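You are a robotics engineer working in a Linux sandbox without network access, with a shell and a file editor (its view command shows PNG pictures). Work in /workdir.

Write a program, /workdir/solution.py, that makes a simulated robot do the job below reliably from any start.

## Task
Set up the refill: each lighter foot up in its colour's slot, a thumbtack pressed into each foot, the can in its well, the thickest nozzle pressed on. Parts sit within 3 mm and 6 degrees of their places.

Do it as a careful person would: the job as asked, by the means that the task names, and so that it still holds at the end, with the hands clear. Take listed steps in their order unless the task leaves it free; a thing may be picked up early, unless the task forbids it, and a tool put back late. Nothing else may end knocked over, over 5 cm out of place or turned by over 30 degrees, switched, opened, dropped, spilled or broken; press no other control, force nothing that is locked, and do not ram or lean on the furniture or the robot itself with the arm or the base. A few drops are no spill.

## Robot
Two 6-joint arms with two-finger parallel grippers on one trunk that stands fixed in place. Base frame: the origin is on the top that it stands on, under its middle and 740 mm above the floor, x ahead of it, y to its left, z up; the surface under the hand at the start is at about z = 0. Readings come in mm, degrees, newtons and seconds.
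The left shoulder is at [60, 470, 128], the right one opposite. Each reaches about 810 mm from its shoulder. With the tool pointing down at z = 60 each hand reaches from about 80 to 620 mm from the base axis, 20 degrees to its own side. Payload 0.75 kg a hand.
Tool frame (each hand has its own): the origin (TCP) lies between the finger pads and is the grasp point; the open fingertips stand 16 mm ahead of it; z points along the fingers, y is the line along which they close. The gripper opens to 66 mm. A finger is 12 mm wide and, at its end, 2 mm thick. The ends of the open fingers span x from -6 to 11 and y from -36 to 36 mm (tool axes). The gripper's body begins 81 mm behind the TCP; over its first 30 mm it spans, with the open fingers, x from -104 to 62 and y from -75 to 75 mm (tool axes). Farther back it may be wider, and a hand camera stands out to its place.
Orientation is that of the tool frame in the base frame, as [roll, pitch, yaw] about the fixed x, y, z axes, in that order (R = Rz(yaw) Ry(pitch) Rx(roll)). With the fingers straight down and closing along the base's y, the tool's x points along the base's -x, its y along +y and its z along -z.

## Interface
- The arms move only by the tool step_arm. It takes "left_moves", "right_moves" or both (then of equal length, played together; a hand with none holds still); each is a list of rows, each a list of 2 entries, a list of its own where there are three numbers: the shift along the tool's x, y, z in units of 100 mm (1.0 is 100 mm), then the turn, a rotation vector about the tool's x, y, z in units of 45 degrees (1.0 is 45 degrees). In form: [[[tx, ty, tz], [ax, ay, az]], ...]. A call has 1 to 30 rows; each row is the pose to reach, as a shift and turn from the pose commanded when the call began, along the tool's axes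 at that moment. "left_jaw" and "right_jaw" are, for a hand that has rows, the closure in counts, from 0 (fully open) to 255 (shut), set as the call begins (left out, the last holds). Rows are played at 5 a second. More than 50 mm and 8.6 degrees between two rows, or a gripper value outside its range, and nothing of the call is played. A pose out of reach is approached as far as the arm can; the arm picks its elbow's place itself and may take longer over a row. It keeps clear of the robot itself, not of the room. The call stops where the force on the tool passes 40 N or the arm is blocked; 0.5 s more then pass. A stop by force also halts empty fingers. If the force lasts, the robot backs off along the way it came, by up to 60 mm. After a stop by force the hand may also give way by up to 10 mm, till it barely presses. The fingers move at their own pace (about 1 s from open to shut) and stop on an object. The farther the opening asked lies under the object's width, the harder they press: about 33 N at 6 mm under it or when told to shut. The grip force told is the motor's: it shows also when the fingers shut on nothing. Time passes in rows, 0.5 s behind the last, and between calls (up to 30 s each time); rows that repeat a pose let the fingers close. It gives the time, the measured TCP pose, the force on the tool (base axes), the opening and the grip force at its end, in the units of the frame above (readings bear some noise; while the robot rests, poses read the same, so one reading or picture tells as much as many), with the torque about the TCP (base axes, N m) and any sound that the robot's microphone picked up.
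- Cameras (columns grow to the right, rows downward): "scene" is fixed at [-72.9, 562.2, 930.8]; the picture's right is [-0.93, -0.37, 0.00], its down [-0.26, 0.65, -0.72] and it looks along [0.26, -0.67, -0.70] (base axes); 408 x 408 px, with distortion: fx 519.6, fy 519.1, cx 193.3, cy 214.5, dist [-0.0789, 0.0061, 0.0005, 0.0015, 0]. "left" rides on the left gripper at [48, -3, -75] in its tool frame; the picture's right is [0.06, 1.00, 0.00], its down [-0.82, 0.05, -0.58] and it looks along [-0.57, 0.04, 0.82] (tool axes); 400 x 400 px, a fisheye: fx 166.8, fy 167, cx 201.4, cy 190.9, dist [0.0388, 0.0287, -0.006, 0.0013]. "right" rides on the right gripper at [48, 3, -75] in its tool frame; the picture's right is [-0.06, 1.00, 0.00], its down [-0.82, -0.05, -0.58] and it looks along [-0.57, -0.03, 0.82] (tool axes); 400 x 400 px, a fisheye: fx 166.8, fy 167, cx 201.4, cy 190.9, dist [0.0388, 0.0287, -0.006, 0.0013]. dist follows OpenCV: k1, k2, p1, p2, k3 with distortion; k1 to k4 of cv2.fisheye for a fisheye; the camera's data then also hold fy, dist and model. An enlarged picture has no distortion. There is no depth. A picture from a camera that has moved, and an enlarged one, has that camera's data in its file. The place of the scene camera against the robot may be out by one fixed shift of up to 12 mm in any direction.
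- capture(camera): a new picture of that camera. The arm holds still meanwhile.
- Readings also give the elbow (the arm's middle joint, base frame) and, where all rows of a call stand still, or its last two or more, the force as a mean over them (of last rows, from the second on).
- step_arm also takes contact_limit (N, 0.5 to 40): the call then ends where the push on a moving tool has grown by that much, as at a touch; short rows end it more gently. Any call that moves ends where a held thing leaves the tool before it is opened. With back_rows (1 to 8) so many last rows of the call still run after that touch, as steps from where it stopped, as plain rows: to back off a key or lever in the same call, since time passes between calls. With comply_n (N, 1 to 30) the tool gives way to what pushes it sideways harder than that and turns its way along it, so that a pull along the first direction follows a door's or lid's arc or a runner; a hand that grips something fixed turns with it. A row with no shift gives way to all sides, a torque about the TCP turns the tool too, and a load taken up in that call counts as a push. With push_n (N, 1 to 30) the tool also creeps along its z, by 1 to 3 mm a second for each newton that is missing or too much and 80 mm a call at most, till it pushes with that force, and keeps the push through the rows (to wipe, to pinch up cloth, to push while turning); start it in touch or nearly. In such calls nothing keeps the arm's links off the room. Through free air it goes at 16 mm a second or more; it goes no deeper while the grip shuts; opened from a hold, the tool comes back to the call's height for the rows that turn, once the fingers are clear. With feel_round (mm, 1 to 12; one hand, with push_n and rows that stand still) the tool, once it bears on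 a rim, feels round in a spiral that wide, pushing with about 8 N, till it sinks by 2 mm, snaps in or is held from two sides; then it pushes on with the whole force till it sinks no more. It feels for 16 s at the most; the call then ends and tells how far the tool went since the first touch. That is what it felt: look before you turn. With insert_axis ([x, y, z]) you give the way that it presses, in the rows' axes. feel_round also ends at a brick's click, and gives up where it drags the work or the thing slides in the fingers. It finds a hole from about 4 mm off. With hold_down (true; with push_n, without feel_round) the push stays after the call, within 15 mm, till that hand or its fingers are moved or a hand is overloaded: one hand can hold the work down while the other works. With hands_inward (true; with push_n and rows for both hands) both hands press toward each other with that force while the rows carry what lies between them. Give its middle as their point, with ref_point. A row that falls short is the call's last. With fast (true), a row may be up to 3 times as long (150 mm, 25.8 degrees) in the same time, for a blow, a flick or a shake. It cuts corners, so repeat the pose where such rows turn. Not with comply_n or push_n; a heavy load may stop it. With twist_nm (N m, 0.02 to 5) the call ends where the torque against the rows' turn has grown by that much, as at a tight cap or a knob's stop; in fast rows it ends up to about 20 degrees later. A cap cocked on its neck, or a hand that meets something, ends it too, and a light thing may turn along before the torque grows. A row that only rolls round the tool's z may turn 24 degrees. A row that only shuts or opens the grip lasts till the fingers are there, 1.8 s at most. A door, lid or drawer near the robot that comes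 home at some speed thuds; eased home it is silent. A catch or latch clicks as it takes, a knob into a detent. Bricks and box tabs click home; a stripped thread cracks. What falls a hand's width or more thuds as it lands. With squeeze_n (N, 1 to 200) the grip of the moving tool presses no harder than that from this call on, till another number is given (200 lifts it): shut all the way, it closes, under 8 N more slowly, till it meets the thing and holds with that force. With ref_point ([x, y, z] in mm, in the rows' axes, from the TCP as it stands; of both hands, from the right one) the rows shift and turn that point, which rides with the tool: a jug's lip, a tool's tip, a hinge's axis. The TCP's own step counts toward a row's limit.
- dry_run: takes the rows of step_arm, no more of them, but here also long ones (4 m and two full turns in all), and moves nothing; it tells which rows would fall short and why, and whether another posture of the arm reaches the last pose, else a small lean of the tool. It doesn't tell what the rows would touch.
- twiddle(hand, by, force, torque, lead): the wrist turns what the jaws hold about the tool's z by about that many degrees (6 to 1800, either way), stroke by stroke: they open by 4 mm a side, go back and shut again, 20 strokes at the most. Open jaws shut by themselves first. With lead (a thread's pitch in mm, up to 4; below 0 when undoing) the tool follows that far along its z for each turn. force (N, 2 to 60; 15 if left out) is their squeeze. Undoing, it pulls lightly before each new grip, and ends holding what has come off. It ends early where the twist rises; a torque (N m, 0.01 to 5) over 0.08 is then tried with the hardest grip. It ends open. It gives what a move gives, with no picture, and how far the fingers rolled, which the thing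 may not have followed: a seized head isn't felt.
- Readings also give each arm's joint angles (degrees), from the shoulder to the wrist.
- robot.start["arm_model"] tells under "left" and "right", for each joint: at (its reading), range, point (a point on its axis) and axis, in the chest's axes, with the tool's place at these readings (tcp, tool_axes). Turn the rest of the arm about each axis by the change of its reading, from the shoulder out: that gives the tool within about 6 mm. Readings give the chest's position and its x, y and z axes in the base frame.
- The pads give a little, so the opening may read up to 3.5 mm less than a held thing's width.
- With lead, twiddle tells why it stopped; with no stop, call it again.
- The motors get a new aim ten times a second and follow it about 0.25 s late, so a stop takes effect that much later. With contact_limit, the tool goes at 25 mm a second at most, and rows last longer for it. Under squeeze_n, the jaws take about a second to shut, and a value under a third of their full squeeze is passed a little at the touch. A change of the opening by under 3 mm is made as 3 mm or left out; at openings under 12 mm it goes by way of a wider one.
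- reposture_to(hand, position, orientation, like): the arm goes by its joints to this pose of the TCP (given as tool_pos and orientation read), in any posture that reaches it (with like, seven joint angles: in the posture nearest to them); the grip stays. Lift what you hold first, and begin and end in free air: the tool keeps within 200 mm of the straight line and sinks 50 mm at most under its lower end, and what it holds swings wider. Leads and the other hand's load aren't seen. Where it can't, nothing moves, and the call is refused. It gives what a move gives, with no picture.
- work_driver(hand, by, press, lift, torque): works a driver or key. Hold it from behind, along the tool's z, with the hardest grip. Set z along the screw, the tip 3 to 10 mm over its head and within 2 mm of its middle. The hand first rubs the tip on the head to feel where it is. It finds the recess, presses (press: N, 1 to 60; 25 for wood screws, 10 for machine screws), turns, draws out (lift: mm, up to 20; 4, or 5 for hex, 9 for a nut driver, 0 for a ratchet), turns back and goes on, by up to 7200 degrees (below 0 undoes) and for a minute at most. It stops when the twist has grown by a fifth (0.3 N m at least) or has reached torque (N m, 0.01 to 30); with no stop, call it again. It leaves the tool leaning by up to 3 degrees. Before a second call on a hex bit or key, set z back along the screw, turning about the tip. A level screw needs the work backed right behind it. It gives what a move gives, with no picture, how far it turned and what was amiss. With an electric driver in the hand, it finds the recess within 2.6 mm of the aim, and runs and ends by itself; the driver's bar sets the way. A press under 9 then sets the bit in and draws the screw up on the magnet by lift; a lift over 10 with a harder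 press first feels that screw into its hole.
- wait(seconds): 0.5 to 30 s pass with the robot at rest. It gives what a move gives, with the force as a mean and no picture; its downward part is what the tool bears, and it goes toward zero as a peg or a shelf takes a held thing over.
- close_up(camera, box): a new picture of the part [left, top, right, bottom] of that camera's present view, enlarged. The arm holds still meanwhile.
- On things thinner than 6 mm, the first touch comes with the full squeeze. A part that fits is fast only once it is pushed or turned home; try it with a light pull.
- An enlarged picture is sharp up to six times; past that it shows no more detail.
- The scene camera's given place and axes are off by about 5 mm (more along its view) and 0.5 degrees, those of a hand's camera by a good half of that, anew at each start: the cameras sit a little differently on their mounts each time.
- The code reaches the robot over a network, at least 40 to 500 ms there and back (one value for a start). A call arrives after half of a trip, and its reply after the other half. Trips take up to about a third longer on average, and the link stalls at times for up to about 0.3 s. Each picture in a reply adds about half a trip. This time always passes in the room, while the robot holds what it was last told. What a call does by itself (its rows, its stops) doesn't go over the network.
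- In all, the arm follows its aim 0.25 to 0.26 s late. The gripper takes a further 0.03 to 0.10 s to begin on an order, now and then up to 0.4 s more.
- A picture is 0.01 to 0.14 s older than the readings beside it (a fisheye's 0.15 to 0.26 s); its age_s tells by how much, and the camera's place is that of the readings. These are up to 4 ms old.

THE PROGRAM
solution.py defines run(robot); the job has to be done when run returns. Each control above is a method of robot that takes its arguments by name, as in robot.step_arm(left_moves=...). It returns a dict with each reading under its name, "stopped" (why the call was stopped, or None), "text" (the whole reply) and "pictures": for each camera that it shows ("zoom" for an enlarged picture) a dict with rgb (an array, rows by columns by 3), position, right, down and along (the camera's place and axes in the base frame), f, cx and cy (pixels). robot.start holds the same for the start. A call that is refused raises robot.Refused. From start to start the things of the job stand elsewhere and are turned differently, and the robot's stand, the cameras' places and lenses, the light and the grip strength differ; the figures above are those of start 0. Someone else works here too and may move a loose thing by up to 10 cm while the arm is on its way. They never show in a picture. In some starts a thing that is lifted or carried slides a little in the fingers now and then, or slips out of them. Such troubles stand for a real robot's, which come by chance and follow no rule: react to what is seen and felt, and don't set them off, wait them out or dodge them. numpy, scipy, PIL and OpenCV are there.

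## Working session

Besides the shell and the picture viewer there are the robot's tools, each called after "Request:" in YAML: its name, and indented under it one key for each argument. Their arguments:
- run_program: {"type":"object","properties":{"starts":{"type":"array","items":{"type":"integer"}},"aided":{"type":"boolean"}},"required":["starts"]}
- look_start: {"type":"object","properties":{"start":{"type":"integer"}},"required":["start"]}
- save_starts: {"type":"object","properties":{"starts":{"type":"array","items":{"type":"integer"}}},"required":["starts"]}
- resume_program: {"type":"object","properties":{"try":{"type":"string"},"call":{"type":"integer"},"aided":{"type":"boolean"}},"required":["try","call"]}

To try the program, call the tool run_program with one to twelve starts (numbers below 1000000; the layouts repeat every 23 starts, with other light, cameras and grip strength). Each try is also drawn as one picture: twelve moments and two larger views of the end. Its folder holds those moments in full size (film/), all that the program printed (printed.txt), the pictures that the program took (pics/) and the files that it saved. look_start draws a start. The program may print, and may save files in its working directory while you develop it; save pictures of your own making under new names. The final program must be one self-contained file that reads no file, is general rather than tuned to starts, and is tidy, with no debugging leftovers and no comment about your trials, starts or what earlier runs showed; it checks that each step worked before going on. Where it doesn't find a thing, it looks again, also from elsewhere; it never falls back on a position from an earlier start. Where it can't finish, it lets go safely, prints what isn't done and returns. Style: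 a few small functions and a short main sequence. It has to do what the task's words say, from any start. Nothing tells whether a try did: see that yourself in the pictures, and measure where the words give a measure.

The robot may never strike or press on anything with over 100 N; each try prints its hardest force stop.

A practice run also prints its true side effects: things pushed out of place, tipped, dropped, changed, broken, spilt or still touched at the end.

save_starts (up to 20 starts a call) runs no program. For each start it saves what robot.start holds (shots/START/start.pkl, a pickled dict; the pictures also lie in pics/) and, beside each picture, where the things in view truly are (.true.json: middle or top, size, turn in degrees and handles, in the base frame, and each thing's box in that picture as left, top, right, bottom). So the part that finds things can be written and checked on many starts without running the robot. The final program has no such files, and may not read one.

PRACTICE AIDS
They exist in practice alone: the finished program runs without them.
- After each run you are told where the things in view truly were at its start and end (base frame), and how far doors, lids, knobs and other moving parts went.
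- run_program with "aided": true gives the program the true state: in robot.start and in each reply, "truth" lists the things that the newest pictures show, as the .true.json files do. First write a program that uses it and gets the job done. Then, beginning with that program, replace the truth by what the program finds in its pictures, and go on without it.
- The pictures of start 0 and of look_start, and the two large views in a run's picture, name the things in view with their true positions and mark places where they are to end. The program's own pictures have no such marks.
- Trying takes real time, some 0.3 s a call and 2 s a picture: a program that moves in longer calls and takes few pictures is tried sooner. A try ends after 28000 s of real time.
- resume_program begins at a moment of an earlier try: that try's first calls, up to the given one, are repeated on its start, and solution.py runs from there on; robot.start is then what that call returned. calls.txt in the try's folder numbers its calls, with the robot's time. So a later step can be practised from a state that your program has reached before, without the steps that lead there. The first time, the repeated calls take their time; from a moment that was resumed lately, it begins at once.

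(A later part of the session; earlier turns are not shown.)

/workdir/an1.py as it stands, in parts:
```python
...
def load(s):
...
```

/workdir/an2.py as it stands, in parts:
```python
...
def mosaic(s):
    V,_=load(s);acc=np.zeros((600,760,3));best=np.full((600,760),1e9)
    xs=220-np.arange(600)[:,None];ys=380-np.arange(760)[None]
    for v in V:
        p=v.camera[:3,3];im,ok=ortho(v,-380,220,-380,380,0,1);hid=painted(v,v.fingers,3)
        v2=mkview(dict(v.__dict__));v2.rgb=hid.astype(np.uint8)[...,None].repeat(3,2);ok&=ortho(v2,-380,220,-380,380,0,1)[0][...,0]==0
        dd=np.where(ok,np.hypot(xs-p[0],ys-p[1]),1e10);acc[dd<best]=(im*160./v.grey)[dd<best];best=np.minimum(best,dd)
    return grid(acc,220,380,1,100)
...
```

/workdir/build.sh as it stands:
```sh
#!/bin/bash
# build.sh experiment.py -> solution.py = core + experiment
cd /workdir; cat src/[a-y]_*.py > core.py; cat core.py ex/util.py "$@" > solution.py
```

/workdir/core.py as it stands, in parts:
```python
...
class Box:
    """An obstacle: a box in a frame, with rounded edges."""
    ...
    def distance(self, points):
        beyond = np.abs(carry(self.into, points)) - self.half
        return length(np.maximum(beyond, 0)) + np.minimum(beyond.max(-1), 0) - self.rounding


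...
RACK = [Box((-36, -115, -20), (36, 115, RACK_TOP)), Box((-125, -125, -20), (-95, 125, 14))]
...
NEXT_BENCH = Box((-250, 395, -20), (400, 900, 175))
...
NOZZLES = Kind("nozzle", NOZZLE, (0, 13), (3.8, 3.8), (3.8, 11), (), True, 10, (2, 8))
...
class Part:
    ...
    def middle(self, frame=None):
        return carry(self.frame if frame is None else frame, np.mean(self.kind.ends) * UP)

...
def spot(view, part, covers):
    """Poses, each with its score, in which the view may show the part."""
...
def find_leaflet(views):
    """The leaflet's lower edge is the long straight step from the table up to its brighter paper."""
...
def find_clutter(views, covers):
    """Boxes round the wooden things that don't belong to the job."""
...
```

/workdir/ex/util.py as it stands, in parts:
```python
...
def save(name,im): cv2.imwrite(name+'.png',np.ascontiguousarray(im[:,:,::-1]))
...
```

```bash
cd /workdir; cat src/f_room.py src/g_find.py; cat ex/util.py ex/e8.py; cat an1.py an2.py
```

```text
# ---------------------------------------------------------------- room to move

class Box:
    """An obstacle: a box in a frame, with rounded edges."""

    def __init__(self, low, high, frame=np.eye(4), rounding=0):
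        self.corners, self.rounding = carry(frame, block(low, high)), rounding
        self.into = inverse(frame @ pose(np.add(low, high) / 2))
        self.half = np.subtract(high, low) / 2 - rounding

    def distance(self, points):
        beyond = np.abs(carry(self.into, points)) - self.half
        return length(np.maximum(beyond, 0)) + np.minimum(beyond.max(-1), 0) - self.rounding


TABLE = Box((-900, -900, -99), (900, 900, -5))
RACK = [Box((-36, -115, -20), (36, 115, RACK_TOP)), Box((-125, -125, -20), (-95, 125, 14))]
STRIP_NOZZLES = Box((-115, -110, 0), (-105, -20, 28))
NEXT_BENCH = Box((-250, 395, -20), (400, 900, 175))
GRIPPER_BODY = [block((-40, -76, -105), (30, 76, -75)), block((30, -22, -97), (62, 22, -73)),
                block((-104, -25, -120), (-40, 25, -88)), block((-118, -25, -140), (-40, 25, -120)),
                block((-38, -38, -240), (38, 38, -105))]


def fingers(opening):
    """The two fingers in the tool frame."""
    finger = np.array([(x, y, z) for z, xs, ys in ((16.7, (-1.2, 8.9), (0, 1.4)), (-25, (-21, 20), (3.8, 23)),
                                                   (-50, (-28, 28), (6, 28))) for x in xs for y in ys])
    return [(finger + opening / 2 * Y) * [1, side, 1] for side in (1, -1)]


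def skin(pieces, shares=(0, 0.05, 0.12, 0.22, 0.35, 0.5, 0.67, 0.84, 1)):
    """Points along the lines between each piece's corners."""
    lines = np.array([pair for piece in pieces for pair in itertools.combinations(piece, 2)])
    return np.concatenate([lines[:, 0] + share * (lines[:, 1] - lines[:, 0]) for share in shares])


def gripper(opening):
    tips = [finger[first:first + 8] for finger in fingers(opening) for first in (0, 4)]
    return np.unique(skin(tips + GRIPPER_BODY).round(1), axis=0)


def room(tool, points, obstacles):
    """The room that points of the tool frame have, less a margin that grows with the distance from the fingertips."""
    margins = 0.08 * length(points - [4, 0, 12])
    points = carry(tool, points)
    return min((box.distance(points) - margins).min() for box in obstacles)


def travel(hand, goal, obstacles, points):
    """Goes up, across and down to the goal, as low as the obstacles allow."""
    for floor in range(70, 340, 30):
        path = hand.route(goal, floor)
        if all(room(tool, points, obstacles) > 12 for tool in path[::2] + path[-1:]):
            break
    else:
        raise Trouble(f"the {hand.side} hand has no free way to {goal[:3, 3].round()}")
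    if hand.where()[2, 3] < floor:
        hand.move(raised(hand.where(), floor))
    hand.follow(hand.route(goal, floor))
    hand.move(goal)


def viewpoint(hand, point, distance, obstacles, slant=0):
    """A free pose from which the hand's camera sees the point, about so many degrees from straight above."""
    here, points = hand.where(), gripper(66)
    goals = [hand.facing(point, distance, heading, lean, roll) for heading in range(0, 360, 30)
             for lean in (0, 12, 25, 40, 55) for roll in (0, 90, 180, 270) if lean or not roll]

    def cost(goal):
        return abs(np.degrees(np.arccos(-goal[2, :3] @ SIGHT)) - slant) + 0.1 * length(gap(here, goal)[3:])
    for goal in sorted(goals, key=cost):
        sight = np.linspace(carry(goal, hand.mount[:3, 3]), point, 60)[:-2]
        if (hand.reaches(goal) and room(goal, points, obstacles) > 15
                and min(box.distance(sight).min() for box in obstacles) > 0):
            return goal
    return None


# ---------------------------------------------------------------- finding things

class Kind(NamedTuple):
    name: str
    shape: list  # its coloured part
    ends: tuple  # lowest and highest z of all of it
    half: tuple  # half its size along x and y
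    rest: tuple  # lying: the height of its origin, and how far its lower end is raised (degrees)
    metal: tuple  # the z range of its metal end
    stands: bool
    grip: float  # the z at which it is gripped
    widths: tuple  # what the opening reads when it is held


LIGHTERS = Kind("lighter", LIGHTER, (-81, 0), (6.9, 12.4), (6.9, 0), (-80, -72), False, -16, (20, 27))
TACKS = Kind("thumbtack", TACK, (-9.7, 13.1), (4.5, 4.5), (4.45, 4), (), False, 7, (2.5, 9.5))
NOZZLES = Kind("nozzle", NOZZLE, (0, 13), (3.8, 3.8), (3.8, 11), (), True, 10, (2, 8))
CANS = Kind("can", CAN, (0, 140), (19.6, 19.6), (19.6, 0), (116, 127), True, 100, (34, 41))


class Part:
    def __init__(self, kind, colour):
        self.kind, self.colour, self.name = kind, colour, f"{colour} {kind.name}"
        self.frame, self.seated = None, False

    def middle(self, frame=None):
        return carry(self.frame if frame is None else frame, np.mean(self.kind.ends) * UP)

    def box(self, frame=None, grow=0):
        half, (low, high) = np.add(self.kind.half, grow), self.kind.ends
        return Box((*-half, low - grow), (*half, high + grow), self.frame if frame is None else frame, 0.5 * half[0])


def level_under(view, point):
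    """The height of the surface on which the view shows the point."""
    for box in RACK:
        top = box.corners[:, 2].max()
        if box.distance(view.on_level(view.pixels(point), top + 4) - 5 * UP) < 0:
            return top
    return 0


def metal_end(view, kind, frame):
    """How busy the picture is where the part's metal end would be."""
    grid = np.array([(kind.half[0] * side, y, z) for side in [np.sign(frame[2, 0]) / 2]
                     for y in np.linspace(-0.8, 0.8, 12) * kind.half[1] for z in np.linspace(*kind.metal, 6)])
    return length(np.diff(view.sample(view.pixels(carry(frame, grid))).reshape(12, 6, 3), axis=0)).mean()


def fit_outline(view, mask, kind, outline, covers):
    """The pose in which a part of that kind best explains a patch of the mask, with its score."""
    level = level_under(view, outline.mean(0))
    height, dip = kind.rest
    outline = view.on_level(view.pixels(outline), level + height)
    centre, along = outline.mean(0), np.linalg.svd(outline - outline.mean(0), full_matrices=False)[2][0]
    shift = pose(-np.ptp(np.vstack(kind.shape)[:, 2]) / 2 * UP - np.vstack(kind.shape)[:, 2].min() * UP)
    guesses = [lying(centre, bearing(way), dip) @ shift for way in (along, -along)]
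    guesses = [moved(g, (level + height - g[2, 3]) * UP) for g in guesses]
    if kind is NOZZLES:
        guesses.append(pose(view.on_level(view.pixels(centre), level + 5) - 5 * UP))
    fits = [fit_shape([view], [mask], kind.shape, g, [10, 10, 0, 0, 0, 30], covers) for g in guesses]
    return max(fits, key=lambda fit: metal_end(view, kind, fit[0]) if kind.metal else fit[1])


def spot(view, part, covers):
    """Poses, each with its score, in which the view may show the part."""
    kind, covers = part.kind, covers + view.fingers
    mask = mask_of(view, part.colour) & ~painted(view, covers, 3)
    area = np.ptp(np.vstack(kind.shape)[:, 2]) * 2 * kind.half[1]
    if kind is not CANS:
        return [fit_outline(view, mask, kind, outline, covers) for outline in blobs(view, mask, 4, 0.25 * area, 2 * area)]
    pixels = np.argwhere(mask)[:, ::-1]
    if len(pixels) < 200:
        return []
    mask = cv2.fillConvexPoly(np.zeros(mask.shape, np.uint8), cv2.convexHull(pixels.astype(np.int32)), 1) > 0
    rough = pose(view.on_level(pixels.mean(0), 60) * [1, 1, 0])
    frame, share = fit_can([view], rough, 45, [3, 3, 0, 0, 0, 0])
    if share > 0.42:
        return [(frame, 0.4 + share)]
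    return [(rough, 0.6)] + [fit_outline(view, mask, kind, outline, covers) for outline in blobs(view, mask, 20, 0.6 * area, 2 * area)]


def leaflet_box(frame, half_width=212):
    """The leaflet, which leans back from its lower edge at the frame."""
    return Box((0, -half_width, 0), (120, half_width, 300), frame @ pose(turn=27 * Y))


def find_leaflet(views):
    """The leaflet's lower edge is the long straight step from the table up to its brighter paper."""
    xs, ys = np.arange(45, 260, 2.0), np.arange(-420, 360, 10.0)
    points = np.stack(np.meshgrid(xs, ys, [0], indexing="ij"), -1)[:, :, 0]
    total, count = np.zeros((2, *points.shape[:2]))
    for view in views:
        seen = view.holds(points, 6) & (cv2.remap(painted(view, view.fingers, 10).astype(np.uint8), view.pixels(points).astype(np.float32), None, 0) == 0)
        far, near = (view.sample(view.pixels(points + 3 * side * X)).mean(-1) + 1 for side in (1, -1))
        total += seen * np.clip(np.log(far / near), -0.3, 0.3)
        count += seen
    steps, edges = total / np.maximum(count, 1), []
    for x, turn in itertools.product(xs, range(-25, 26)):
        line = x - ys * np.tan(np.radians(turn))
        sums = np.convolve(map_coordinates(steps, [(line - xs[0]) / 2, range(len(ys))], order=1), np.ones(42), "same")
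        edges.append((sums.max(), line[sums.argmax()], ys[sums.argmax()] - 5, turn))
    strength, x, y, turn = max(edges)
    return leaflet_box(pose((x - 2, y, 0), turn * UP), 222) if strength > 4 else None


def find_clutter(views, covers):
    """Boxes round the wooden things that don't belong to the job."""
    boxes = []
    for view in views:
        for outline in blobs(view, mask_of(view, "wood") & ~painted(view, covers, 6), 12, 2100, 20000):
            middle, size, turn = cv2.minAreaRect(outline[:, :2].astype(np.float32))
            half = np.divide(size, 2)
            boxes.append(Box((*-half, -20), (*half, 38), pose((*middle, 0), turn * UP)))
    return boxes
import pickle,time,sys
np.set_printoptions(precision=2,suppress=True,linewidth=200)
def save(name,im): cv2.imwrite(name+'.png',np.ascontiguousarray(im[:,:,::-1]))
def dump(name,obj): pickle.dump(obj,open(name+'.pkl','wb'))
def vd(v): return dict(v.__dict__)
def show(h,tag=''):
    T=h.where();print(tag,'t',h.reply['time_s'],'p',T[:3,3],'z',T[:3,2],'F',h.read('contact_force'),'w',h.read('width'),h.read('gripper_force'),'q',h.joints(),h.reply['stopped'] or '')
import os
def dsetup(robot,sides=('right',)):
    key='_'.join(str(x) for x in robot.start['pictures']['right']['position']);H={}
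    base=pose((-330,170,0))
    for side in sides:
        h=Hand(robot,side);f=f'/workdir/cache/{side}_{key}.pkl';h.grey=table_grey(View(robot.start['pictures'][side],np.eye(4)))
        if os.path.exists(f): h.faults,h.base=pickle.load(open(f,'rb'))
        else:
            h.base=base;learn_arm(h);pickle.dump((h.faults,h.base),open(f,'wb'));print('cal',side,len(h.sightings),h.faults)
            if side=='left': h.follow(h.route(h.base@h.home,190))
        base=h.base;H[side]=h
    return [H[s] for s in sides]
def go(h,g,z=190):
    a=h.where()
    if a[2,3]<z-5: h.move(moved(a,(z-a[2,3])*UP))
    h.follow(h.route(g,z))
    if g[2,3]<z: h.move(g)
def hop(h,g):
    h.follow(h.route(g,min(g[2,3],h.where()[2,3])))
O=np.array([355,-165,0])
def truth(robot,name,cam='scene'):
    r=robot.capture(camera=cam)
    return [(np.array(t['centre'])-O,t['yaw'],t['tilt']) for t in r.get('truth',[]) if name in t['name'] and 'centre' in t]
SHOTS=[]
def note(tag,v,shape=None,frame=None,covers=()):
    im=np.clip(v.rgb*1.25,0,255).astype(np.uint8).copy()
    if shape is not None:
        h=painted(v,covers,3)
        cv2.drawContours(im,cv2.findContours(h.astype(np.uint8),0,1)[0],-1,(0,120,255),1)
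        for p in v.pixels(carry(frame,rim_points(v,shape,frame,h))): cv2.circle(im,tuple((p*16).astype(int)),12,(255,0,255),-1,16,4)
    if v.camera[2,1]>0: im=im[::-1,::-1].copy()
    cv2.putText(im,tag,(4,18),0,.6,(255,255,0),2);SHOTS.append(im)
def sheet(cols=5,size=320,name='sheet'):
    ims=[cv2.resize(i,(size,size),interpolation=cv2.INTER_AREA) for i in SHOTS]
    if not ims: return
    while len(ims)%cols: ims.append(ims[0]*0)
    save(name,np.vstack([np.hstack(ims[i:i+cols]) for i in range(0,len(ims),cols)]))
def ang(F): return np.degrees(np.arcsin(F[:2,2]))
PAD=np.array([3.8,0,12])
def grasp_at(point,heading,lean,roll,pad=PAD):
    return tool_pose(point,heading,lean,roll)@pose(-pad)
def hf(h): return [carry(h.where(),f) for f in fingers(float(h.read('width')))]
def low_grasp(point,heading,lean,roll):
    "pad over the point with the lowest corner on the table"
    g=tool_pose(point,heading,lean,roll);R=g[:3,:3]
    c=min(([-1.2,0,16.7],[8.9,0,16.7]),key=lambda c:(R@c)[2]);h=point[2]
    hd=np.array([np.cos(np.radians(heading)),np.sin(np.radians(heading)),0])
    # middle of the pad's chord at the part's height
    P=np.array([[-1.2,0,16.7],[8.9,0,16.7],[20,0,-25],[-21,0,-25]])@R.T;P-=(R@c)
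    xs=[(a+(b-a)*(h-a[2])/(b[2]-a[2]))@hd for a,b in zip(P,np.roll(P,-1,0)) if (a[2]-h)*(b[2]-h)<0]
    g[:3,3]=point*[1,1,0]-R@c-hd*np.mean(xs)
    return g
def xpick(h,shape,col,guesses,grip_z,opening,lean=40,dist=150,rad=18,squeeze=None):
    F=guesses[0];mid=carry(F,grip_z*UP);hd=bearing(-F[:3,2])
    h.jaws(66);go(h,h.facing(mid,dist,hd,lean,180));h.wait(1)
    v=h.look(carry(F,np.mean(np.vstack(shape),0)),rad);grey=table_grey(v);m=mask_of(v,col,grey)
    F,sc=max((fit_shape([v],[m],shape,g,np.array([10,10,0,0,0,30]),hf(h)) for g in guesses),key=lambda r:r[1]);note('pre %.2f'%sc,v,shape,F,hf(h))
    g=low_grasp(carry(F,grip_z*UP),bearing(-F[:3,2]),lean,180)
    h.jaws(opening);h.move(moved(g,15*UP));h.log=[];h.close_in(moved(g,4*UP),.8)
    h.move(moved(g,-.5*UP),.3);print('down',h.log,gap(g,h.where()));show(h)
    v=h.look(carry(F,grip_z*UP),rad*1.2);note('down',v)
    h.jaws(0,**({'squeeze_n':squeeze} if squeeze else {}));show(h,'shut');held=inverse(h.where())@moved(F,gap(g,h.where())[:3]@g[:3,1]*g[:3,1])
    h.move(moved(h.where(),30*UP));show(h,'up')
    return held,grey
def watch(l,point,dist=200):
    for d in (dist,dist+30,dist+60):
        g=l.facing(point,d,-90,53,0)
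        if l.solve(g) is not None: break
    if length(l.where()[:3,3]-g[:3,3])>150: go(l,g)
    else: l.move(g)
    l.wait(1)
def both(h,l,shape,col,F,rad,grey,spread,tag,at=None,covers=()):
    at=carry(F,np.mean(np.vstack(shape),0)) if at is None else at
    V=[x.look(at,rad) for x in(h,l)];C=hf(h)+list(covers)
    F2,sc=fit_shape(V,[mask_of(v,col,table_grey(v) if grey is None else grey) for v in V],shape,F,np.array(spread),C)
    for v in V: note('%s %.2f'%(tag,sc),v,shape,F2,C)
    print(tag,'moved',gap(F,F2),'score',round(sc,2),'at',F2[:3,3],ang(F2));return F2
def snap(name,hands,**kw):
    pickle.dump(([{k:v for k,v in h.__dict__.items() if k not in('robot','sightings')} for h in hands],kw),open(f'/workdir/cache/{name}.pkl','wb'))
def unsnap(robot,name):
    D,kw=pickle.load(open(f'/workdir/cache/{name}.pkl','rb'));H=[]
    for d in D:
        h=Hand.__new__(Hand);h.__dict__.update(d);h.robot=robot;h.wait(.5);H.append(h)
    return H,kw
def notee(tag,v,pts):
    im=np.clip(v.rgb*1.25,0,255).astype(np.uint8).copy()
    for p in v.pixels(pts): cv2.circle(im,tuple((p.clip(-999,999)*16).astype(int)),12,(255,0,255),-1,16,4)
    if v.camera[2,1]>0: im=im[::-1,::-1].copy()
    cv2.putText(im,tag,(4,18),0,.6,(255,255,0),2);SHOTS.append(im)
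def seecan(hs,F,reach,spread,tag,rad=30):
    V=[x.look(carry(F,122*UP),rad) for x in hs];t=time.time();F2,sc=fit_can(V,F,reach,np.array(spread))
    for v in V: notee('%s %.2f'%(tag,sc),v,carry(F2,can_edges(v,F2)[:,0]))
    print(tag,'stem',carry(F2,140*UP),ang(F2),round(sc,2),round(time.time()-t,1));return F2
def run(robot):
    import io,contextlib
    with contextlib.redirect_stdout(io.StringIO()): H=dsetup(robot,('right','left'))
    L=[]
    leaf=Box((0,-260,0),(80,260,300),pose((60,0,0),27*Y))
    obs=[TABLE,*RACK,NEXT_BENCH,leaf,Box((-330,-300,-20),(140,300,150))]
    pts=gripper(66)
    for h,ys in zip(H,((-250,-90,70),(230,))):
        for i,y in enumerate(ys):
            for x in (55,-95,-245)[::1-2*(i%2)]:
                p=np.array([x,y,45.]);g=viewpoint(h,p,270,obs[:-1])
                if g is None: print('none',p);continue
                travel(h,g,obs,pts);h.wait(1);v=h.look(p,130);L.append((h.side,p,vd(v),h.where()));note('%d %d'%(x,y),v)
        travel(h,h.base@h.home,obs,pts)
    dump('log',(L,[{k:v for k,v in h.__dict__.items() if k not in('robot','sightings','reply')} for h in H],[len(getattr(h,'sightings',[])) for h in H]));sheet(4,400)
from off import *
import time
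def load(s):
    L,HH,n=pickle.load(open(sorted(glob.glob(f'runs/02[345]_start{s}/log.pkl'))[-1],'rb'));V=[]
    for side,p,d,T in L:
        v=mkview(d);v.fingers=[carry(T,f) for f in fingers(66)];v.side=side;v.scale=length(p-v.camera[:3,3])/v.lens[0,0]*1.1;V.append(v)
    for side in('left','right'):
        g=np.median([table_grey(v) for v in V if v.side==side],0)
        for v in V:
            if v.side==side: v.grey=g
    return V,HH
if __name__=='__main__':
  for s in map(int,sys.argv[1:]):
    t=time.time();V,HH=load(s);lf=find_leaflet(V);e=inverse(lf.into)@pose((-60,0,-150));B=HH[0]['base']
    cov=[lf.corners];rej=[Box((-45,-575,-9),(165,-365,130),B,0),Box((-65,-65,-9),(65,65,130),B),NEXT_BENCH]
    cl=find_clutter(V,cov+[b.corners for b in RACK])
    print(s,'leaf',e[:2,3].round(),round(bearing(e[:3,1])-90),'clutter',[inverse(b.into)[:2,3].round().tolist()+b.half[:2].round().tolist() for b in cl])
    for k,c in [(LIGHTERS,c) for c in COLOURS]+[(TACKS,'green'),(NOZZLES,'black'),(CANS,'blue')]:
        p=Part(k,c);F=sorted([f for v in V for f in spot(v,p,cov) if f[1]>.5 and all(b.distance(p.middle(f[0]))>0 for b in rej+cl)],key=lambda f:-f[1]);G=[];rej+=[p.box(F[0][0],2)] if k is LIGHTERS else []
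        for f,sc in F:
            m=p.middle(f);txt='%.2f/%s'%(sc,'up' if f[2,2]>.7 else round(bearing(-f[:3,2])))
            for g in G:
                if length(g[0]-m)<15: g.append(txt);break
            else: G.append([m,txt])
        print('  ',c[0],' | '.join('%d,%d,%d '%tuple(g[0].round())+' '.join(g[1:4]) for g in G[:5]))
from an1 import *
def mosaic(s):
    V,_=load(s);acc=np.zeros((600,760,3));best=np.full((600,760),1e9)
    xs=220-np.arange(600)[:,None];ys=380-np.arange(760)[None]
    for v in V:
        p=v.camera[:3,3];im,ok=ortho(v,-380,220,-380,380,0,1);hid=painted(v,v.fingers,3)
        v2=mkview(dict(v.__dict__));v2.rgb=hid.astype(np.uint8)[...,None].repeat(3,2);ok&=ortho(v2,-380,220,-380,380,0,1)[0][...,0]==0
        dd=np.where(ok,np.hypot(xs-p[0],ys-p[1]),1e10);acc[dd<best]=(im*160./v.grey)[dd<best];best=np.minimum(best,dd)
    return grid(acc,220,380,1,100)
if __name__=='__main__': save('tmp/a.png',np.hstack([mosaic(int(s)) for s in sys.argv[1:]]))
```

```bash
cd /workdir; sed -i 's/02\[345\]/02[35]/' an1.py; cat off.py; ./build.sh ex/e8.py; time python an1.py 1 10 11 12 13 14 15 16 17 18 19 2>&1 | grep -v Warn
```

```text
import pickle,numpy as np,cv2,sys,glob
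from core import *
np.set_printoptions(precision=2,suppress=True,linewidth=200)
def mkview(d):
    v=View.__new__(View);v.__dict__.update(d);return v
def save(f,im): cv2.imwrite(f,np.ascontiguousarray(np.clip(im,0,255).astype(np.uint8)[:,:,::-1]))
def ortho(v,x0,x1,y0,y1,z,s):
    xs=x1-(np.arange(int((x1-x0)*s))+.5)/s;ys=y1-(np.arange(int((y1-y0)*s))+.5)/s
    Xx,Yy=np.meshgrid(xs,ys,indexing='ij');P=np.stack([Xx,Yy,np.full(Xx.shape,z)],-1)
    uv=v.pixels(P).astype(np.float32)
    return cv2.remap(v.rgb,uv[...,0],uv[...,1],cv2.INTER_CUBIC),v.holds(P)
def grid(im,x1,y1,s,step=10):
    im=np.clip(im,0,255).astype(np.uint8).copy();o=im.copy()
    for i in range(0,im.shape[0],int(step*s)): cv2.line(o,(0,i),(im.shape[1],i),(0,255,255),1);cv2.putText(im,str(int(x1-i/s)),(0,i),0,.35,(255,255,255),1)
    for j in range(0,im.shape[1],int(step*s)): cv2.line(o,(j,0),(j,im.shape[0]),(0,255,255),1);cv2.putText(im,str(int(y1-j/s)),(j,10+10*(j//int(step*s)%2)),0,.35,(255,255,255),1)
    return cv2.addWeighted(im,.8,o,.2,0)
def tile(ims,cols,size=400):
    ims=[cv2.resize(np.clip(i,0,255).astype(np.uint8),(size,size),interpolation=cv2.INTER_CUBIC if i.shape[0]<size else cv2.INTER_AREA) for i in ims]
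    while len(ims)%cols: ims.append(ims[0]*0)
    return np.vstack([np.hstack(ims[i:i+cols]) for i in range(0,len(ims),cols)])
def drawn(v,shape,frame,covers=(),gain=1.3):
    im=np.clip(v.rgb*gain,0,255).astype(np.uint8).copy()
    h=painted(v,covers,3)
    cv2.drawContours(im,cv2.findContours(h.astype(np.uint8),0,1)[0],-1,(0,120,255),1)
    for p in v.pixels(carry(frame,rim_points(v,shape,frame,h))): cv2.circle(im,tuple((p*16).astype(int)),12,(255,0,255),-1,16,4)
    return im
1 leaf [162. -65.] 3 clutter [[-79.0, 331.0, 39.0, 18.0]]
   r 67,-263,7 0.85/86
   y -157,-195,7 0.97/65 0.95/64 0.94/65
   p -70,-191,7 0.97/84 0.95/84 0.92/84
   g -143,119,4 0.84/-180 0.82/-177 0.77/-179 | -88,160,4 0.80/-34 0.79/-34 0.75/-38 | 83,-177,4 0.75/17 0.70/12
   b 7,-5,42 0.68/up | -74,-337,6 0.66/up 0.55/up | 8,41,43 0.66/up | 2,97,42 0.52/up
   b 69,10,70 0.60/up
10 leaf [147.  25.] 3 clutter [[-78.0, 330.0, 39.0, 18.0]]
   r 24,-266,7 0.96/92 0.91/92
   y -197,-115,7 0.91/111 0.88/111 0.79/104
   p -55,-239,7 0.97/97 0.97/97
   g -2,224,4 0.84/-163 0.79/-163 | -62,-172,4 0.82/-42 0.80/-43 0.79/-43 | 85,-85,4 0.79/-32 0.77/-36
   b 4,-16,39 0.80/89 0.66/up 0.64/-88 | -195,56,6 0.65/up 0.62/up | 0,88,39 0.58/89 | 0,41,39 0.58/92 0.58/up
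   b -48,175,70 0.60/up | -82,181,70 0.60/up | -63,202,70 0.60/up | -102,202,70 0.60/up
11 leaf [169.   5.] -1 clutter [[-81.0, 330.0, 18.0, 39.0]]
   r 7,-259,7 0.93/119 0.85/119
   y -231,-171,7 0.97/99 0.96/98 0.94/99
   p -77,-246,7 0.96/114
   g 41,196,4 0.87/53 0.79/-128 0.77/53 | -112,189,4 0.80/144 0.77/-29 0.77/149 | -250,4,4 0.73/-87 0.69/-83
   b 8,-6,42 0.72/up 0.51/up | 8,41,42 0.70/up 0.58/up | -167,-116,7 0.68/up 0.64/-36 0.57/-39 | 3,97,42 0.54/up
   b 64,-120,70 0.60/up | 64,-53,70 0.60/up
12 leaf [114. -45.] 2 clutter [[-82.0, 329.0, 18.0, 39.0]]
   r 56,-243,7 0.86/69
   y -209,-143,7 0.97/58 0.94/59 0.94/58
   p -28,-212,7 0.95/82 0.95/82 0.74/76
   g -230,0,4 0.82/151 0.71/151 0.69/-26 | -131,214,4 0.80/-34 0.70/-32 0.69/146 | -205,-35,4 0.76/79 0.73/80 0.71/73
   b 9,-6,43 0.67/up | 8,40,43 0.63/up | -169,-43,6 0.57/up 0.56/up 0.51/up
   b -26,187,70 0.60/up | -57,175,70 0.60/up | -36,207,70 0.60/up
13 leaf [ 79. -75.] -3 clutter [[-81.0, 330.0, 39.0, 18.0]]
   r 32,-248,7 0.88/89 0.88/89
   y -136,-210,7 0.96/85 0.96/85
   p -74,-254,7 0.97/90 0.92/90
   g -38,207,4 0.79/71 0.66/-109 0.61/-113 | 38,-157,4 0.78/-132 0.71/-133 0.65/-130 | -252,-134,4 0.77/-108 0.71/-110
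   b -92,102,3 0.74/-95 | 9,-5,43 0.71/up 0.65/up | 49,68,3 0.70/-20 0.59/-22 0.56/-29 | 9,40,42 0.64/up
   b -54,105,70 0.60/up | -40,139,70 0.60/up | -67,113,70 0.60/up
14 leaf [ 80. -25.] 3 clutter [[-80.0, 330.0, 39.0, 18.0]]
   r 7,-257,7 0.91/95 0.89/94
   y -186,-157,7 0.90/117 0.89/114 0.82/117
   p -45,-190,7 0.95/94 0.89/93 0.88/93
   g -15,181,4 0.86/138 0.83/136 0.81/137 | -232,151,4 0.83/14 0.83/13 0.79/-171 | -178,189,4 0.81/-47 0.78/-47 0.76/-46
   b 8,-11,43 0.75/up 0.74/up 0.73/88 | 9,39,42 0.65/up 0.63/89 | 2,90,39 0.61/93
   b -177,23,70 1.11/up 0.60/up 0.60/up | -198,-3,70 0.60/up
15 leaf [135.   5.] 11 clutter [[-82.0, 329.0, 18.0, 38.0]]
   r 64,-203,7 0.93/96 0.88/95
   y -120,-225,7 0.96/129
   p -24,-236,7 0.94/83 0.92/83
   g -146,180,4 0.81/134 0.78/132 0.77/139 | 55,-125,4 0.80/-18 0.74/165 | -74,-117,4 0.78/-90 0.77/-84 0.71/-88
   b 8,-5,43 0.72/up | 80,51,3 0.65/-128 0.61/53 | 9,41,43 0.63/up
   b -49,219,70 0.83/up 0.60/up
16 leaf [136. -25.] -3 clutter [[-81.0, 328.0, 18.0, 39.0]]
   r -45,-179,7 0.92/122 0.86/120 0.82/124
   y -231,-128,7 0.97/92 0.92/91 0.89/92
   p -173,-167,7 0.95/100 0.93/100 0.85/103
   g 73,187,4 0.84/46 0.76/45 | -163,223,4 0.77/-110 0.74/67 | 67,25,4 0.73/92 0.70/96
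   b 2,-7,39 0.76/-112 0.73/up 0.66/87 | 8,40,42 0.65/up 0.64/90 | -39,-27,6 0.56/up | 2,89,39 0.53/89 | 73,-150,7 0.52/up
   b -60,-38,70 1.13/up 0.60/up 0.60/up
17 leaf [ 104. -125.] 9 clutter [[-82.0, 328.0, 39.0, 18.0]]
   r 35,-209,7 0.94/85 0.91/84 0.88/85
   y -227,-110,7 0.96/96 0.86/94
   p -33,-240,7 0.97/111 0.96/111 0.51/105
   g -69,253,4 0.82/40 0.73/38 | -84,17,4 0.82/-133 0.80/-130 0.77/-136 | -72,-81,4 0.75/-69 0.74/-69 0.73/111
   b 7,-7,43 0.72/up 0.69/78 0.69/up | -86,92,3 0.71/-93 | 8,38,43 0.69/up | -114,158,3 0.66/139 0.61/136 0.53/-34 | 3,90,39 0.50/98
   b -72,51,70 0.60/up | -61,93,70 0.60/up | -102,94,70 0.60/up | -73,117,70 0.60/up
18 leaf [160. -65.] 3 clutter [[-79.0, 331.0, 39.0, 18.0]]
   r 100,-227,7 0.85/90 0.85/88
   y -160,-206,7 0.84/99 0.83/98
   p -32,-204,7 0.97/100 0.91/100 0.56/89
   g 26,-199,4 0.84/-158 0.81/-159 0.80/-157 | -225,112,4 0.82/129 0.82/-51 0.74/-48 | 109,-39,4 0.68/94 0.67/-74
   b 3,-14,39 0.75/85 0.67/up 0.65/up | 2,42,39 0.69/94 0.65/up | 79,-21,3 0.59/14 | 2,90,39 0.59/91
   b -178,-42,70 1.06/up 1.02/up 0.60/up | -197,-18,70 0.60/up
19 leaf [ 149. -115.] 3 clutter [[-80.0, 329.0, 39.0, 18.0]]
   r 89,-156,7 0.85/74 0.82/73
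   y -223,-120,7 0.83/77 0.82/77 0.80/77
   p -48,-202,7 0.95/82 0.91/82 0.79/82
   g 52,234,4 0.78/-70 0.67/-72 | -4,-125,4 0.73/123 0.70/-60 0.62/122 | 98,12,4 0.66/-81 0.65/-89
   b 2,-10,39 0.77/86 0.71/up | 9,39,42 0.67/up | 26,-240,3 0.61/-172 0.60/up 0.54/-178 | 1,96,42 0.52/up
   b -226,97,70 0.60/up | -203,125,70 0.60/up | -242,99,70 0.60/up
real	1m2.169s
user	0m59.911s
sys	0m1.659s
```

```bash
cd /workdir; cat ex/e3.py ex/e5.py ex/e9.py; ls shots; cat shots/0/pics/000_scene.true.json | head -c 3000; nproc; free -g
```

```text
def run(robot):
    try: main(robot)
    finally: sheet()
def main(robot):
    h,l=dsetup(robot,('right','left'))
    held,grey=xpick(h,LIGHTER,'purple',[lying(np.array([305,-427,6.9])-O,110)@pose(40*UP)],-16,42,dist=190,rad=50)
    seat=pose((6,-10,83));tip=carry(held,-81*UP)
    go(h,moved(seat,55*UP)@inverse(held));watch(l,np.array([6,-10,80]),230);h.wait(.5)
    F=both(h,l,LIGHTER,'purple',h.where()@held,55,grey,[4,2,4,3,8,5],'held');held=inverse(h.where())@F;tip=carry(held,-81*UP)
    h.log=[];h.close_in(moved(seat,37*UP)@inverse(held),.7,tip);print(h.log)
    for z in (28,18,8,2,0):
        h.move(moved(seat,z*UP)@inverse(held),.4);show(h,z);print(carry(h.where(),tip))
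    h.jaws(45);show(h);h.move(h.where()@pose(-45*UP));h.wait(1)
    F=both(h,l,LIGHTER,'purple',seat,40,grey,[4,2,4,3,3,5],'seated',np.array([6,-10,60]),RACK);print(truth(robot,'lighter'))
    seat=pose(F[:3,3])
    held,grey=xpick(h,TACK,'green',[lying(np.array([154,-120,4.45])-O,83,4)@pose(-2*UP)],7.5,22)
    go(h,moved(seat,25*UP)@inverse(held));h.wait(1)
    F=both(h,l,TACK,'green',h.where()@held,22,grey,[3,2,3,5,15,0],'held');held=inverse(h.where())@F;tip=carry(held,-9.7*UP)
    h.log=[];h.close_in(moved(seat,11.5*UP)@inverse(held),.5,tip);print(h.log)
    F=both(h,l,TACK,'green',h.where()@held,16,grey,[3,2,3,5,15,0],'over',seat[:3,3]+8*UP)
    dump('state',(seat,held))
    for z in (8,5,2,0,-2):
        h.move(moved(seat,z*UP)@inverse(held),.3);show(h,z);print(carry(h.where(),tip))
        if z in(5,-2): both(h,l,TACK,'green',h.where()@held,16,grey,[3,2,3,5,15,0],'z%d'%z,seat[:3,3]+8*UP)
    h.jaws(30);h.move(h.where()@pose(-30*UP));h.wait(1)
    both(h,l,TACK,'green',seat,16,grey,[3,3,5,10,10,0],'end');print(truth(robot,'tack'))
def run(robot):
    try: main(robot)
    finally: sheet()
def main(robot):
    h,l=dsetup(robot,('right','left'))
    tr={t['name']:np.array(t['centre'])-O for t in robot.start['truth'] if 'centre' in t}
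    c=tr['small gas can']*[1,1,0];nz=tr['thick adapter nozzle']
    go(h,h.facing(c+120*UP,170,0,15));h.wait(1);F=seecan([h],pose(c+[6,-7,0]),14,[3,3,0,0,0,0],'can',45);print(c);grey=table_grey(h.look(c,100))
    g=grasp_at(carry(F,103*UP),0,0,0);go(h,moved(g,60*UP));h.move(moved(g,20*UP));h.close_in(g,1,tries=3);h.jaws(0);show(h,'can')
    held=inverse(h.where())@moved(F,gap(g,h.where())[:3]@g[:3,1]*g[:3,1]);h.move(moved(g,70*UP))
    seat=pose((0,-75,6));h.move(moved(seat,45*UP+20*UP)@inverse(held));h.move(moved(seat,45*UP)@inverse(held));watch(l,np.array([0,-75,110]),260)
    tip=held[:3,3]
    h.log=[];h.close_in(moved(seat,33*UP)@inverse(held),.7,tip);print(h.log)
    for z in (24,12,3,0):
        h.move(moved(seat,z*UP)@inverse(held),.4);print(z,carry(h.where(),tip),h.read('contact_force'))
    h.jaws(66);h.move(moved(h.where(),70*UP));print(truth(robot,'can'))
    if nz[2]>5:
        F=pose(nz*[1,1,0]);hd,ro=90,0;G=[F]
    else: hd,ro=-35,180;G=[lying(nz,hd,11)@pose(-6*UP)]
    go(h,h.facing(nz,160,hd,40,ro));h.wait(1);v=h.look(nz,18)
    F,sc=fit_shape([v],[mask_of(v,'black',grey)],NOZZLE,G[0],np.array([10,10,0,0,0,30*(ro>0)]),hf(h));note('pre %.2f'%sc,v,NOZZLE,F)
    g=low_grasp(carry(F,11*UP),bearing(-F[:3,2]),40,180) if ro else grasp_at(carry(F,9*UP),hd,42,0,np.array([3.8,0,14]))
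    h.jaws(20);h.move(moved(g,20*UP));h.log=[];h.close_in(moved(g,3*UP*(ro>0)),.8)
    if ro: h.move(moved(g,-.5*UP),.3)
    print('down',h.log,gap(g,h.where()));note('down',h.look(nz,18))
    h.jaws(0);show(h,'shut');held=inverse(h.where())@moved(F,gap(g,h.where())[:3]@g[:3,1]*g[:3,1]);h.move(moved(h.where(),30*UP));show(h,'up')
    top=pose((0,-75,146));R=pose(turn=-bearing((top@inverse(held))[:3,2])*UP);top=top@R
    go(h,moved(top,15*UP)@inverse(held));watch(l,top[:3,3],220)
    C=seecan([h,l],seat,3,[3,3,1,1,1,0],'can')
    top=pose(carry(C,140*UP))@R
    F=both(h,l,NOZZLE,'black',h.where()@held,22,grey,[2,1,3,3,10,0],'held',top[:3,3]+8*UP);held=inverse(h.where())@F;tip=held[:3,3]
    h.move(moved(top,6*UP)@inverse(held))
    h.log=[];h.close_in(moved(top,2*UP)@inverse(held),.5,tip,8);print(h.log)
    F=both(h,l,NOZZLE,'black',h.where()@held,16,grey,[2,1,3,3,10,0],'over',top[:3,3]);held=inverse(h.where())@F;tip=held[:3,3]
    snap('noz',[h,l],held=held,top=top,grey=grey);robot.wait(seconds=0.77)
    for z in (-1,-3,-6,-9,-10):
        h.move(moved(top,z*UP)@inverse(held),.3);print(z,carry(h.where(),tip)-top[:3,3],h.read('contact_force'),h.read('width'))
        if z in(-3,): both(h,l,NOZZLE,'black',h.where()@held,16,grey,[2,1,3,3,10,0],'z%d'%z,top[:3,3])
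    h.jaws(30);h.move(h.where()@pose(-30*UP));h.wait(1)
    both(h,l,NOZZLE,'black',moved(top,-7*UP),16,grey,[3,3,5,10,10,0],'end');print(truth(robot,'thick'))
def run(robot):
    h,l=dsetup(robot,('right','left'))
    go(h,h.facing(np.array([0,-75,20]),130,0,-11.5));h.wait(1);v=h.look(np.array([0,-75,20]),32);note('well',v);L=[vd(v)]
    for op in (0,12,18):
        g=grasp_at(np.array([0,-75,40]),0,0,0,np.array([0,0,16.7]));h.jaws(op);go(h,moved(g,10*UP),100);h.close_in(g,.8);o=[]
        if op==0: watch(l,np.array([0,-75,40]),200)
        for k in range(24):
            h.play([np.r_[-2*UP,0,0,0]]*2);f=h.read('contact_force');p=carry(h.where(),[0,0,16.7])
            if p[2]<24: o.append('%.1f:%.0f'%(p[2],f[2]))
            if f[2]>14: break
        print(op,h.read('width'),p,' '.join(o));v=l.look(np.array([0,-75,40]),40);note('in %d'%op,v);v=h.look(np.array([0,-75,25]),35);note('in',v)
        h.move(moved(h.where(),40*UP))
    # finger profile seen from the left camera
    for ro in (0,90,45):
        h.jaws(12);g=tool_pose((-60,-20,150),0,0,ro);h.move(g);h.move(g);
        if ro==0: l.move(l.facing(np.array([-60,-20,150]),200,-90,65,0));l.wait(1)
        v=l.look(np.array([-60,-20,155]),35);note('f',v,hf(h)[:1],np.eye(4));L.append((vd(v),h.where(),h.read('width')))
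    dump('log',L);sheet(5,320)
0
1
10
11
12
13
14
15
16
17
18
19
2
3
4
5
6
7
8
9
{"time_s": 0.0, "things": [{"name": "empty lighter", "centre": [218.0, -355.0, 7.0], "size": [25.0, 14.0, 81.0], "yaw": 16.0, "tilt": 90, "foot_top_z": [-1.0, 15.0], "box": [217, 196, 228, 221]}, {"name": "empty lighter", "centre": [330.0, -376.0, 7.0], "size": [25.0, 14.0, 81.0], "yaw": -4.0, "tilt": 90, "foot_top_z": [-1.0, 15.0], "box": [174, 180, 195, 204]}, {"name": "empty lighter", "centre": [400.0, -356.0, 7.0], "size": [25.0, 14.0, 81.0], "yaw": 30.0, "tilt": 90, "foot_top_z": [-1.0, 15.0], "box": [151, 178, 163, 202]}, {"name": "small gas can", "centre": [280.0, -154.0, 70.0], "size": [39.0, 39.0, 140.0], "yaw": 87.0, "tilt": 0, "foot_top_z": [0.0, 140.0], "box": [157, 215, 177, 265]}, {"name": "thumbtack", "centre": [166.0, -63.0, 4.0], "size": [9.0, 9.0, 22.0], "yaw": -92.0, "tilt": 94, "foot_top_z": [-2.0, 11.0]}, {"name": "thumbtack", "centre": [171.0, 10.0, 4.0], "size": [9.0, 9.0, 22.0], "yaw": -29.0, "tilt": 94, "foot_top_z": [-2.0, 11.0], "box": [180, 326, 190, 331]}, {"name": "burner tube", "centre": [335.0, 295.0, 104.0], "size": [32.0, 32.0, 80.0], "yaw": -90.0, "tilt": 0, "foot_top_z": [64.0, 144.0], "box": [14, 379, 43, 414]}, {"name": "wind shield", "centre": [335.0, 295.0, 109.0], "size": [55.0, 55.0, 102.0], "yaw": -90.0, "tilt": 0, "foot_top_z": [58.0, 160.0], "box": [4, 367, 52, 425]}, {"name": "scrap tray", "centre": [265.0, 455.0, 9.0], "size": [85.0, 85.0, 18.0], "yaw": -90.0, "tilt": 0, "foot_top_z": [0.0, 18.0]}, {"name": "bench burner", "centre": [335.0, 295.0, 38.0], "size": [104.0, 104.0, 76.0], "yaw": -90.0, "tilt": 0, "foot_top_z": [0.0, 76.0], "box": [12, 388, 71, 431]}, {"name": "burner leaflet", "centre": [614.0, 325.0, 133.0], "size": [420.0, 193.0, 265.0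], "yaw": -90.0, "tilt": 0, "foot_top_z": [0.0, 265.0], "box": [-24, 273, 16, 367]}, {"name": "refill leaflet", "centre": [552.0, -159.0, 133.0], "size": [420.0, 193.0, 265.0], "yaw": -90.0, "tilt": 0, "foot_top_z": [0.0, 265.0], "box": [-24, 87, 140, 302]}, {"name": "sooty jet", "centre": [295.0, 165.0, 21.0], "size": [12.0, 14.0, 30.0], "yaw": -90.0, "tilt": 0, "foot_top_z": [6.0, 36.0], "box": [91, 362, 98, 371]}, {"name": "new jet", "centre": [255.0, 165.0, 21.0], "size": [12.0, 14.0, 30.0], "yaw": -90.0, "tilt": 0, "foot_top_z": [6.0, 36.0], "box": [109, 369, 117, 378]}]}2
               total        used        free      shared  buff/cache   available
Mem:               3           0           3           0           0           3
Swap:              0           0           0
```

```bash
cd /workdir; rm -f tmp/a.png; cat > an4.py <<'E'
from an2 import *
ims=[mosaic(int(s)) for s in sys.argv[1:]]
save('tmp/a.png',np.vstack([np.hstack(ims[i:i+2]) for i in range(0,len(ims),2)]))
E
python an4.py 13 14 16 17 2>&1 | grep -v -i warn
```

```text
(no output)
```

View /workdir/tmp/a.png

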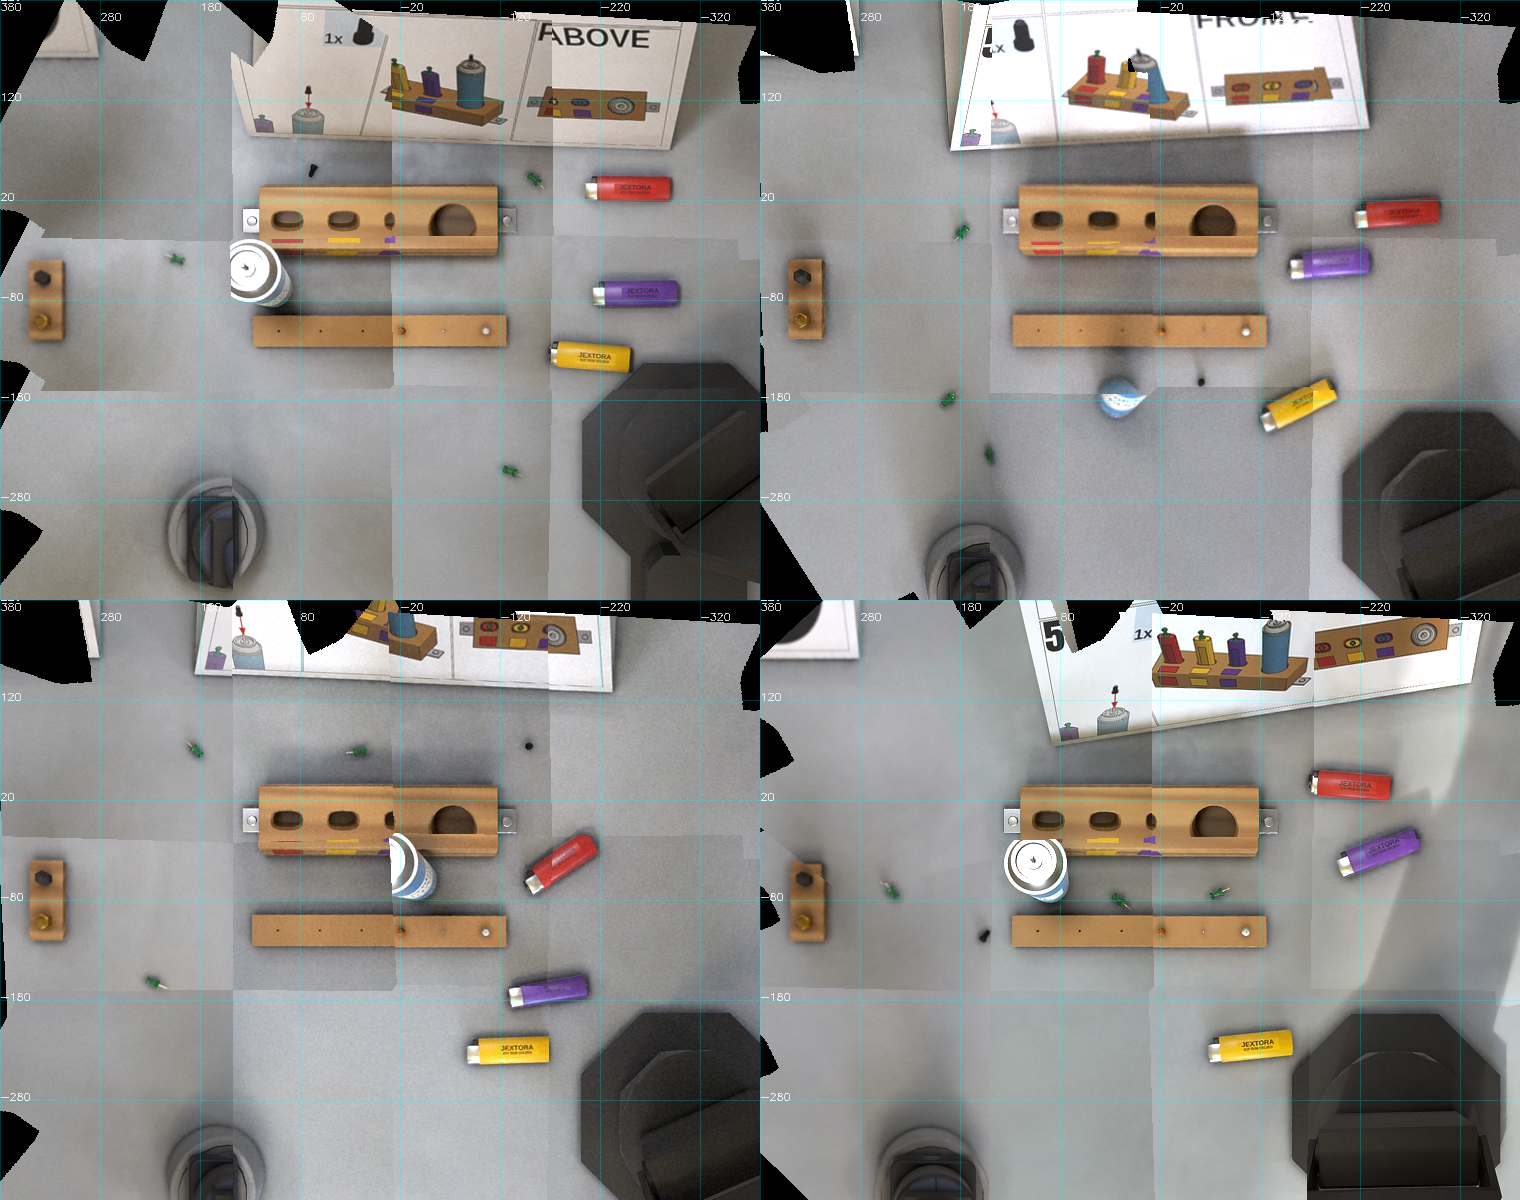

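```bash
cd /workdir; ls runs/025_start1 runs/025_start1/film | head -40; tail -c 1500 runs/025_start1/printed.txt; head -5 runs/025_start1/calls.txt; du -sh runs; df -h . | tail -1
cat > an5.py <<'E'
from an1 import *
for s in map(int,sys.argv[1:]):
    V,HH=load(s);lf=find_leaflet(V);B=HH[0]['base']
    cov=[lf.corners];rej=[Box((-45,-575,-9),(165,-365,130),B,0),Box((-65,-65,-9),(65,65,130),B),NEXT_BENCH,Box((-10,-30,0),(22,110,60))]
    cl=find_clutter(V,cov+[b.corners for b in RACK])
    p=Part(NOZZLES,'black');F=sorted([f for v in V for f in spot(v,p,cov) if all(b.distance(p.middle(f[0]))>0 for b in rej+cl)],key=lambda f:-f[1])
    print(s,' | '.join('%d,%d %.2f'%(*p.middle(f)[:2],sc) for f,sc in F[:7]))
E
python an5.py 0 1 2 3 4 5 6 7 8 9 10 11 12 13 14 15 16 17 18 19 2>&1 | grep -v -i warn
```

```text
runs/025_start1:
calls.txt
film
film.png
log.pkl
pics
printed.txt
sheet.png
solution.py

runs/025_start1/film:
00_0s.png
01_7s.png
02_19s.png
03_26s.png
04_38s.png
05_44s.png
06_55s.png
07_61s.png
08_75s.png
09_80s.png
10_94s.png
11_95s.png
1 1.7 s step_arm
2 2.6 s step_arm
3 4.2 s wait
4 4.3 s close_up
5 6.5 s step_arm
880M	runs
/dev/vda        252G  2.4G   79G   3% /
0 -92,-5 0.61 | 54,-115 0.56 | 7,-68 0.51 | 55,-114 0.49
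1 -74,-337 0.66 | -75,-336 0.55 | 56,-3 0.43 | 6,-60 0.35
2 -152,4 0.48 | 4,-60 0.39
3 62,-82 0.46 | 58,-82 0.46 | 4,-59 0.35
4 36,-274 0.59 | 36,-275 0.58 | -95,121 0.49 | 8,-59 0.38
5 -141,-13 0.59 | -142,-12 0.57 | -142,-16 0.50 | -4,-60 0.44 | 9,-58 0.43 | -53,-224 0.41 | -21,-113 0.33
6 -112,193 0.64 | -111,192 0.59 | -113,193 0.55 | -16,-240 0.49 | 6,-60 0.48
7 -178,-35 0.62 | -177,-35 0.60 | 39,19 0.58 | -178,-34 0.56 | -177,-33 0.49 | -4,-61 0.43 | 4,-61 0.40
8 6,-144 0.58 | 7,-143 0.55 | 6,-143 0.50 | 33,-227 0.45 | 7,-61 0.44 | -87,-224 0.20
9 1,116 0.74 | 3,117 0.65 | -38,80 0.46 | 7,-60 0.42 | -39,76 0.41
10 -195,55 0.65 | -195,58 0.62 | -3,-61 0.47 | 5,-60 0.39
11 -167,-116 0.68 | -169,-115 0.64 | -168,-115 0.57 | -5,-61 0.46 | -81,-214 0.44 | 7,-60 0.40
12 -169,-43 0.57 | -168,-42 0.56 | -168,-42 0.51 | -168,-41 0.50 | 9,-60 0.40
13 -91,102 0.74 | 49,67 0.70 | 49,67 0.59 | 48,67 0.56 | -90,99 0.44 | 8,-61 0.43 | 40,-216 0.38
14 5,-61 0.45
15 79,50 0.65 | 79,50 0.61 | 7,-60 0.47 | -6,-60 0.39
16 -38,-27 0.56 | 72,-149 0.52 | 5,-60 0.49 | -3,-61 0.41 | -93,-63 0.32
17 -86,92 0.71 | -113,158 0.66 | -113,160 0.61 | -224,-78 0.57 | -115,155 0.53 | 5,-62 0.48 | -6,-61 0.42
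18 78,-20 0.59 | 79,-20 0.50 | -4,-61 0.45 | 5,-60 0.45
19 25,-240 0.61 | 23,-240 0.60 | 25,-240 0.54 | -4,-61 0.43
```

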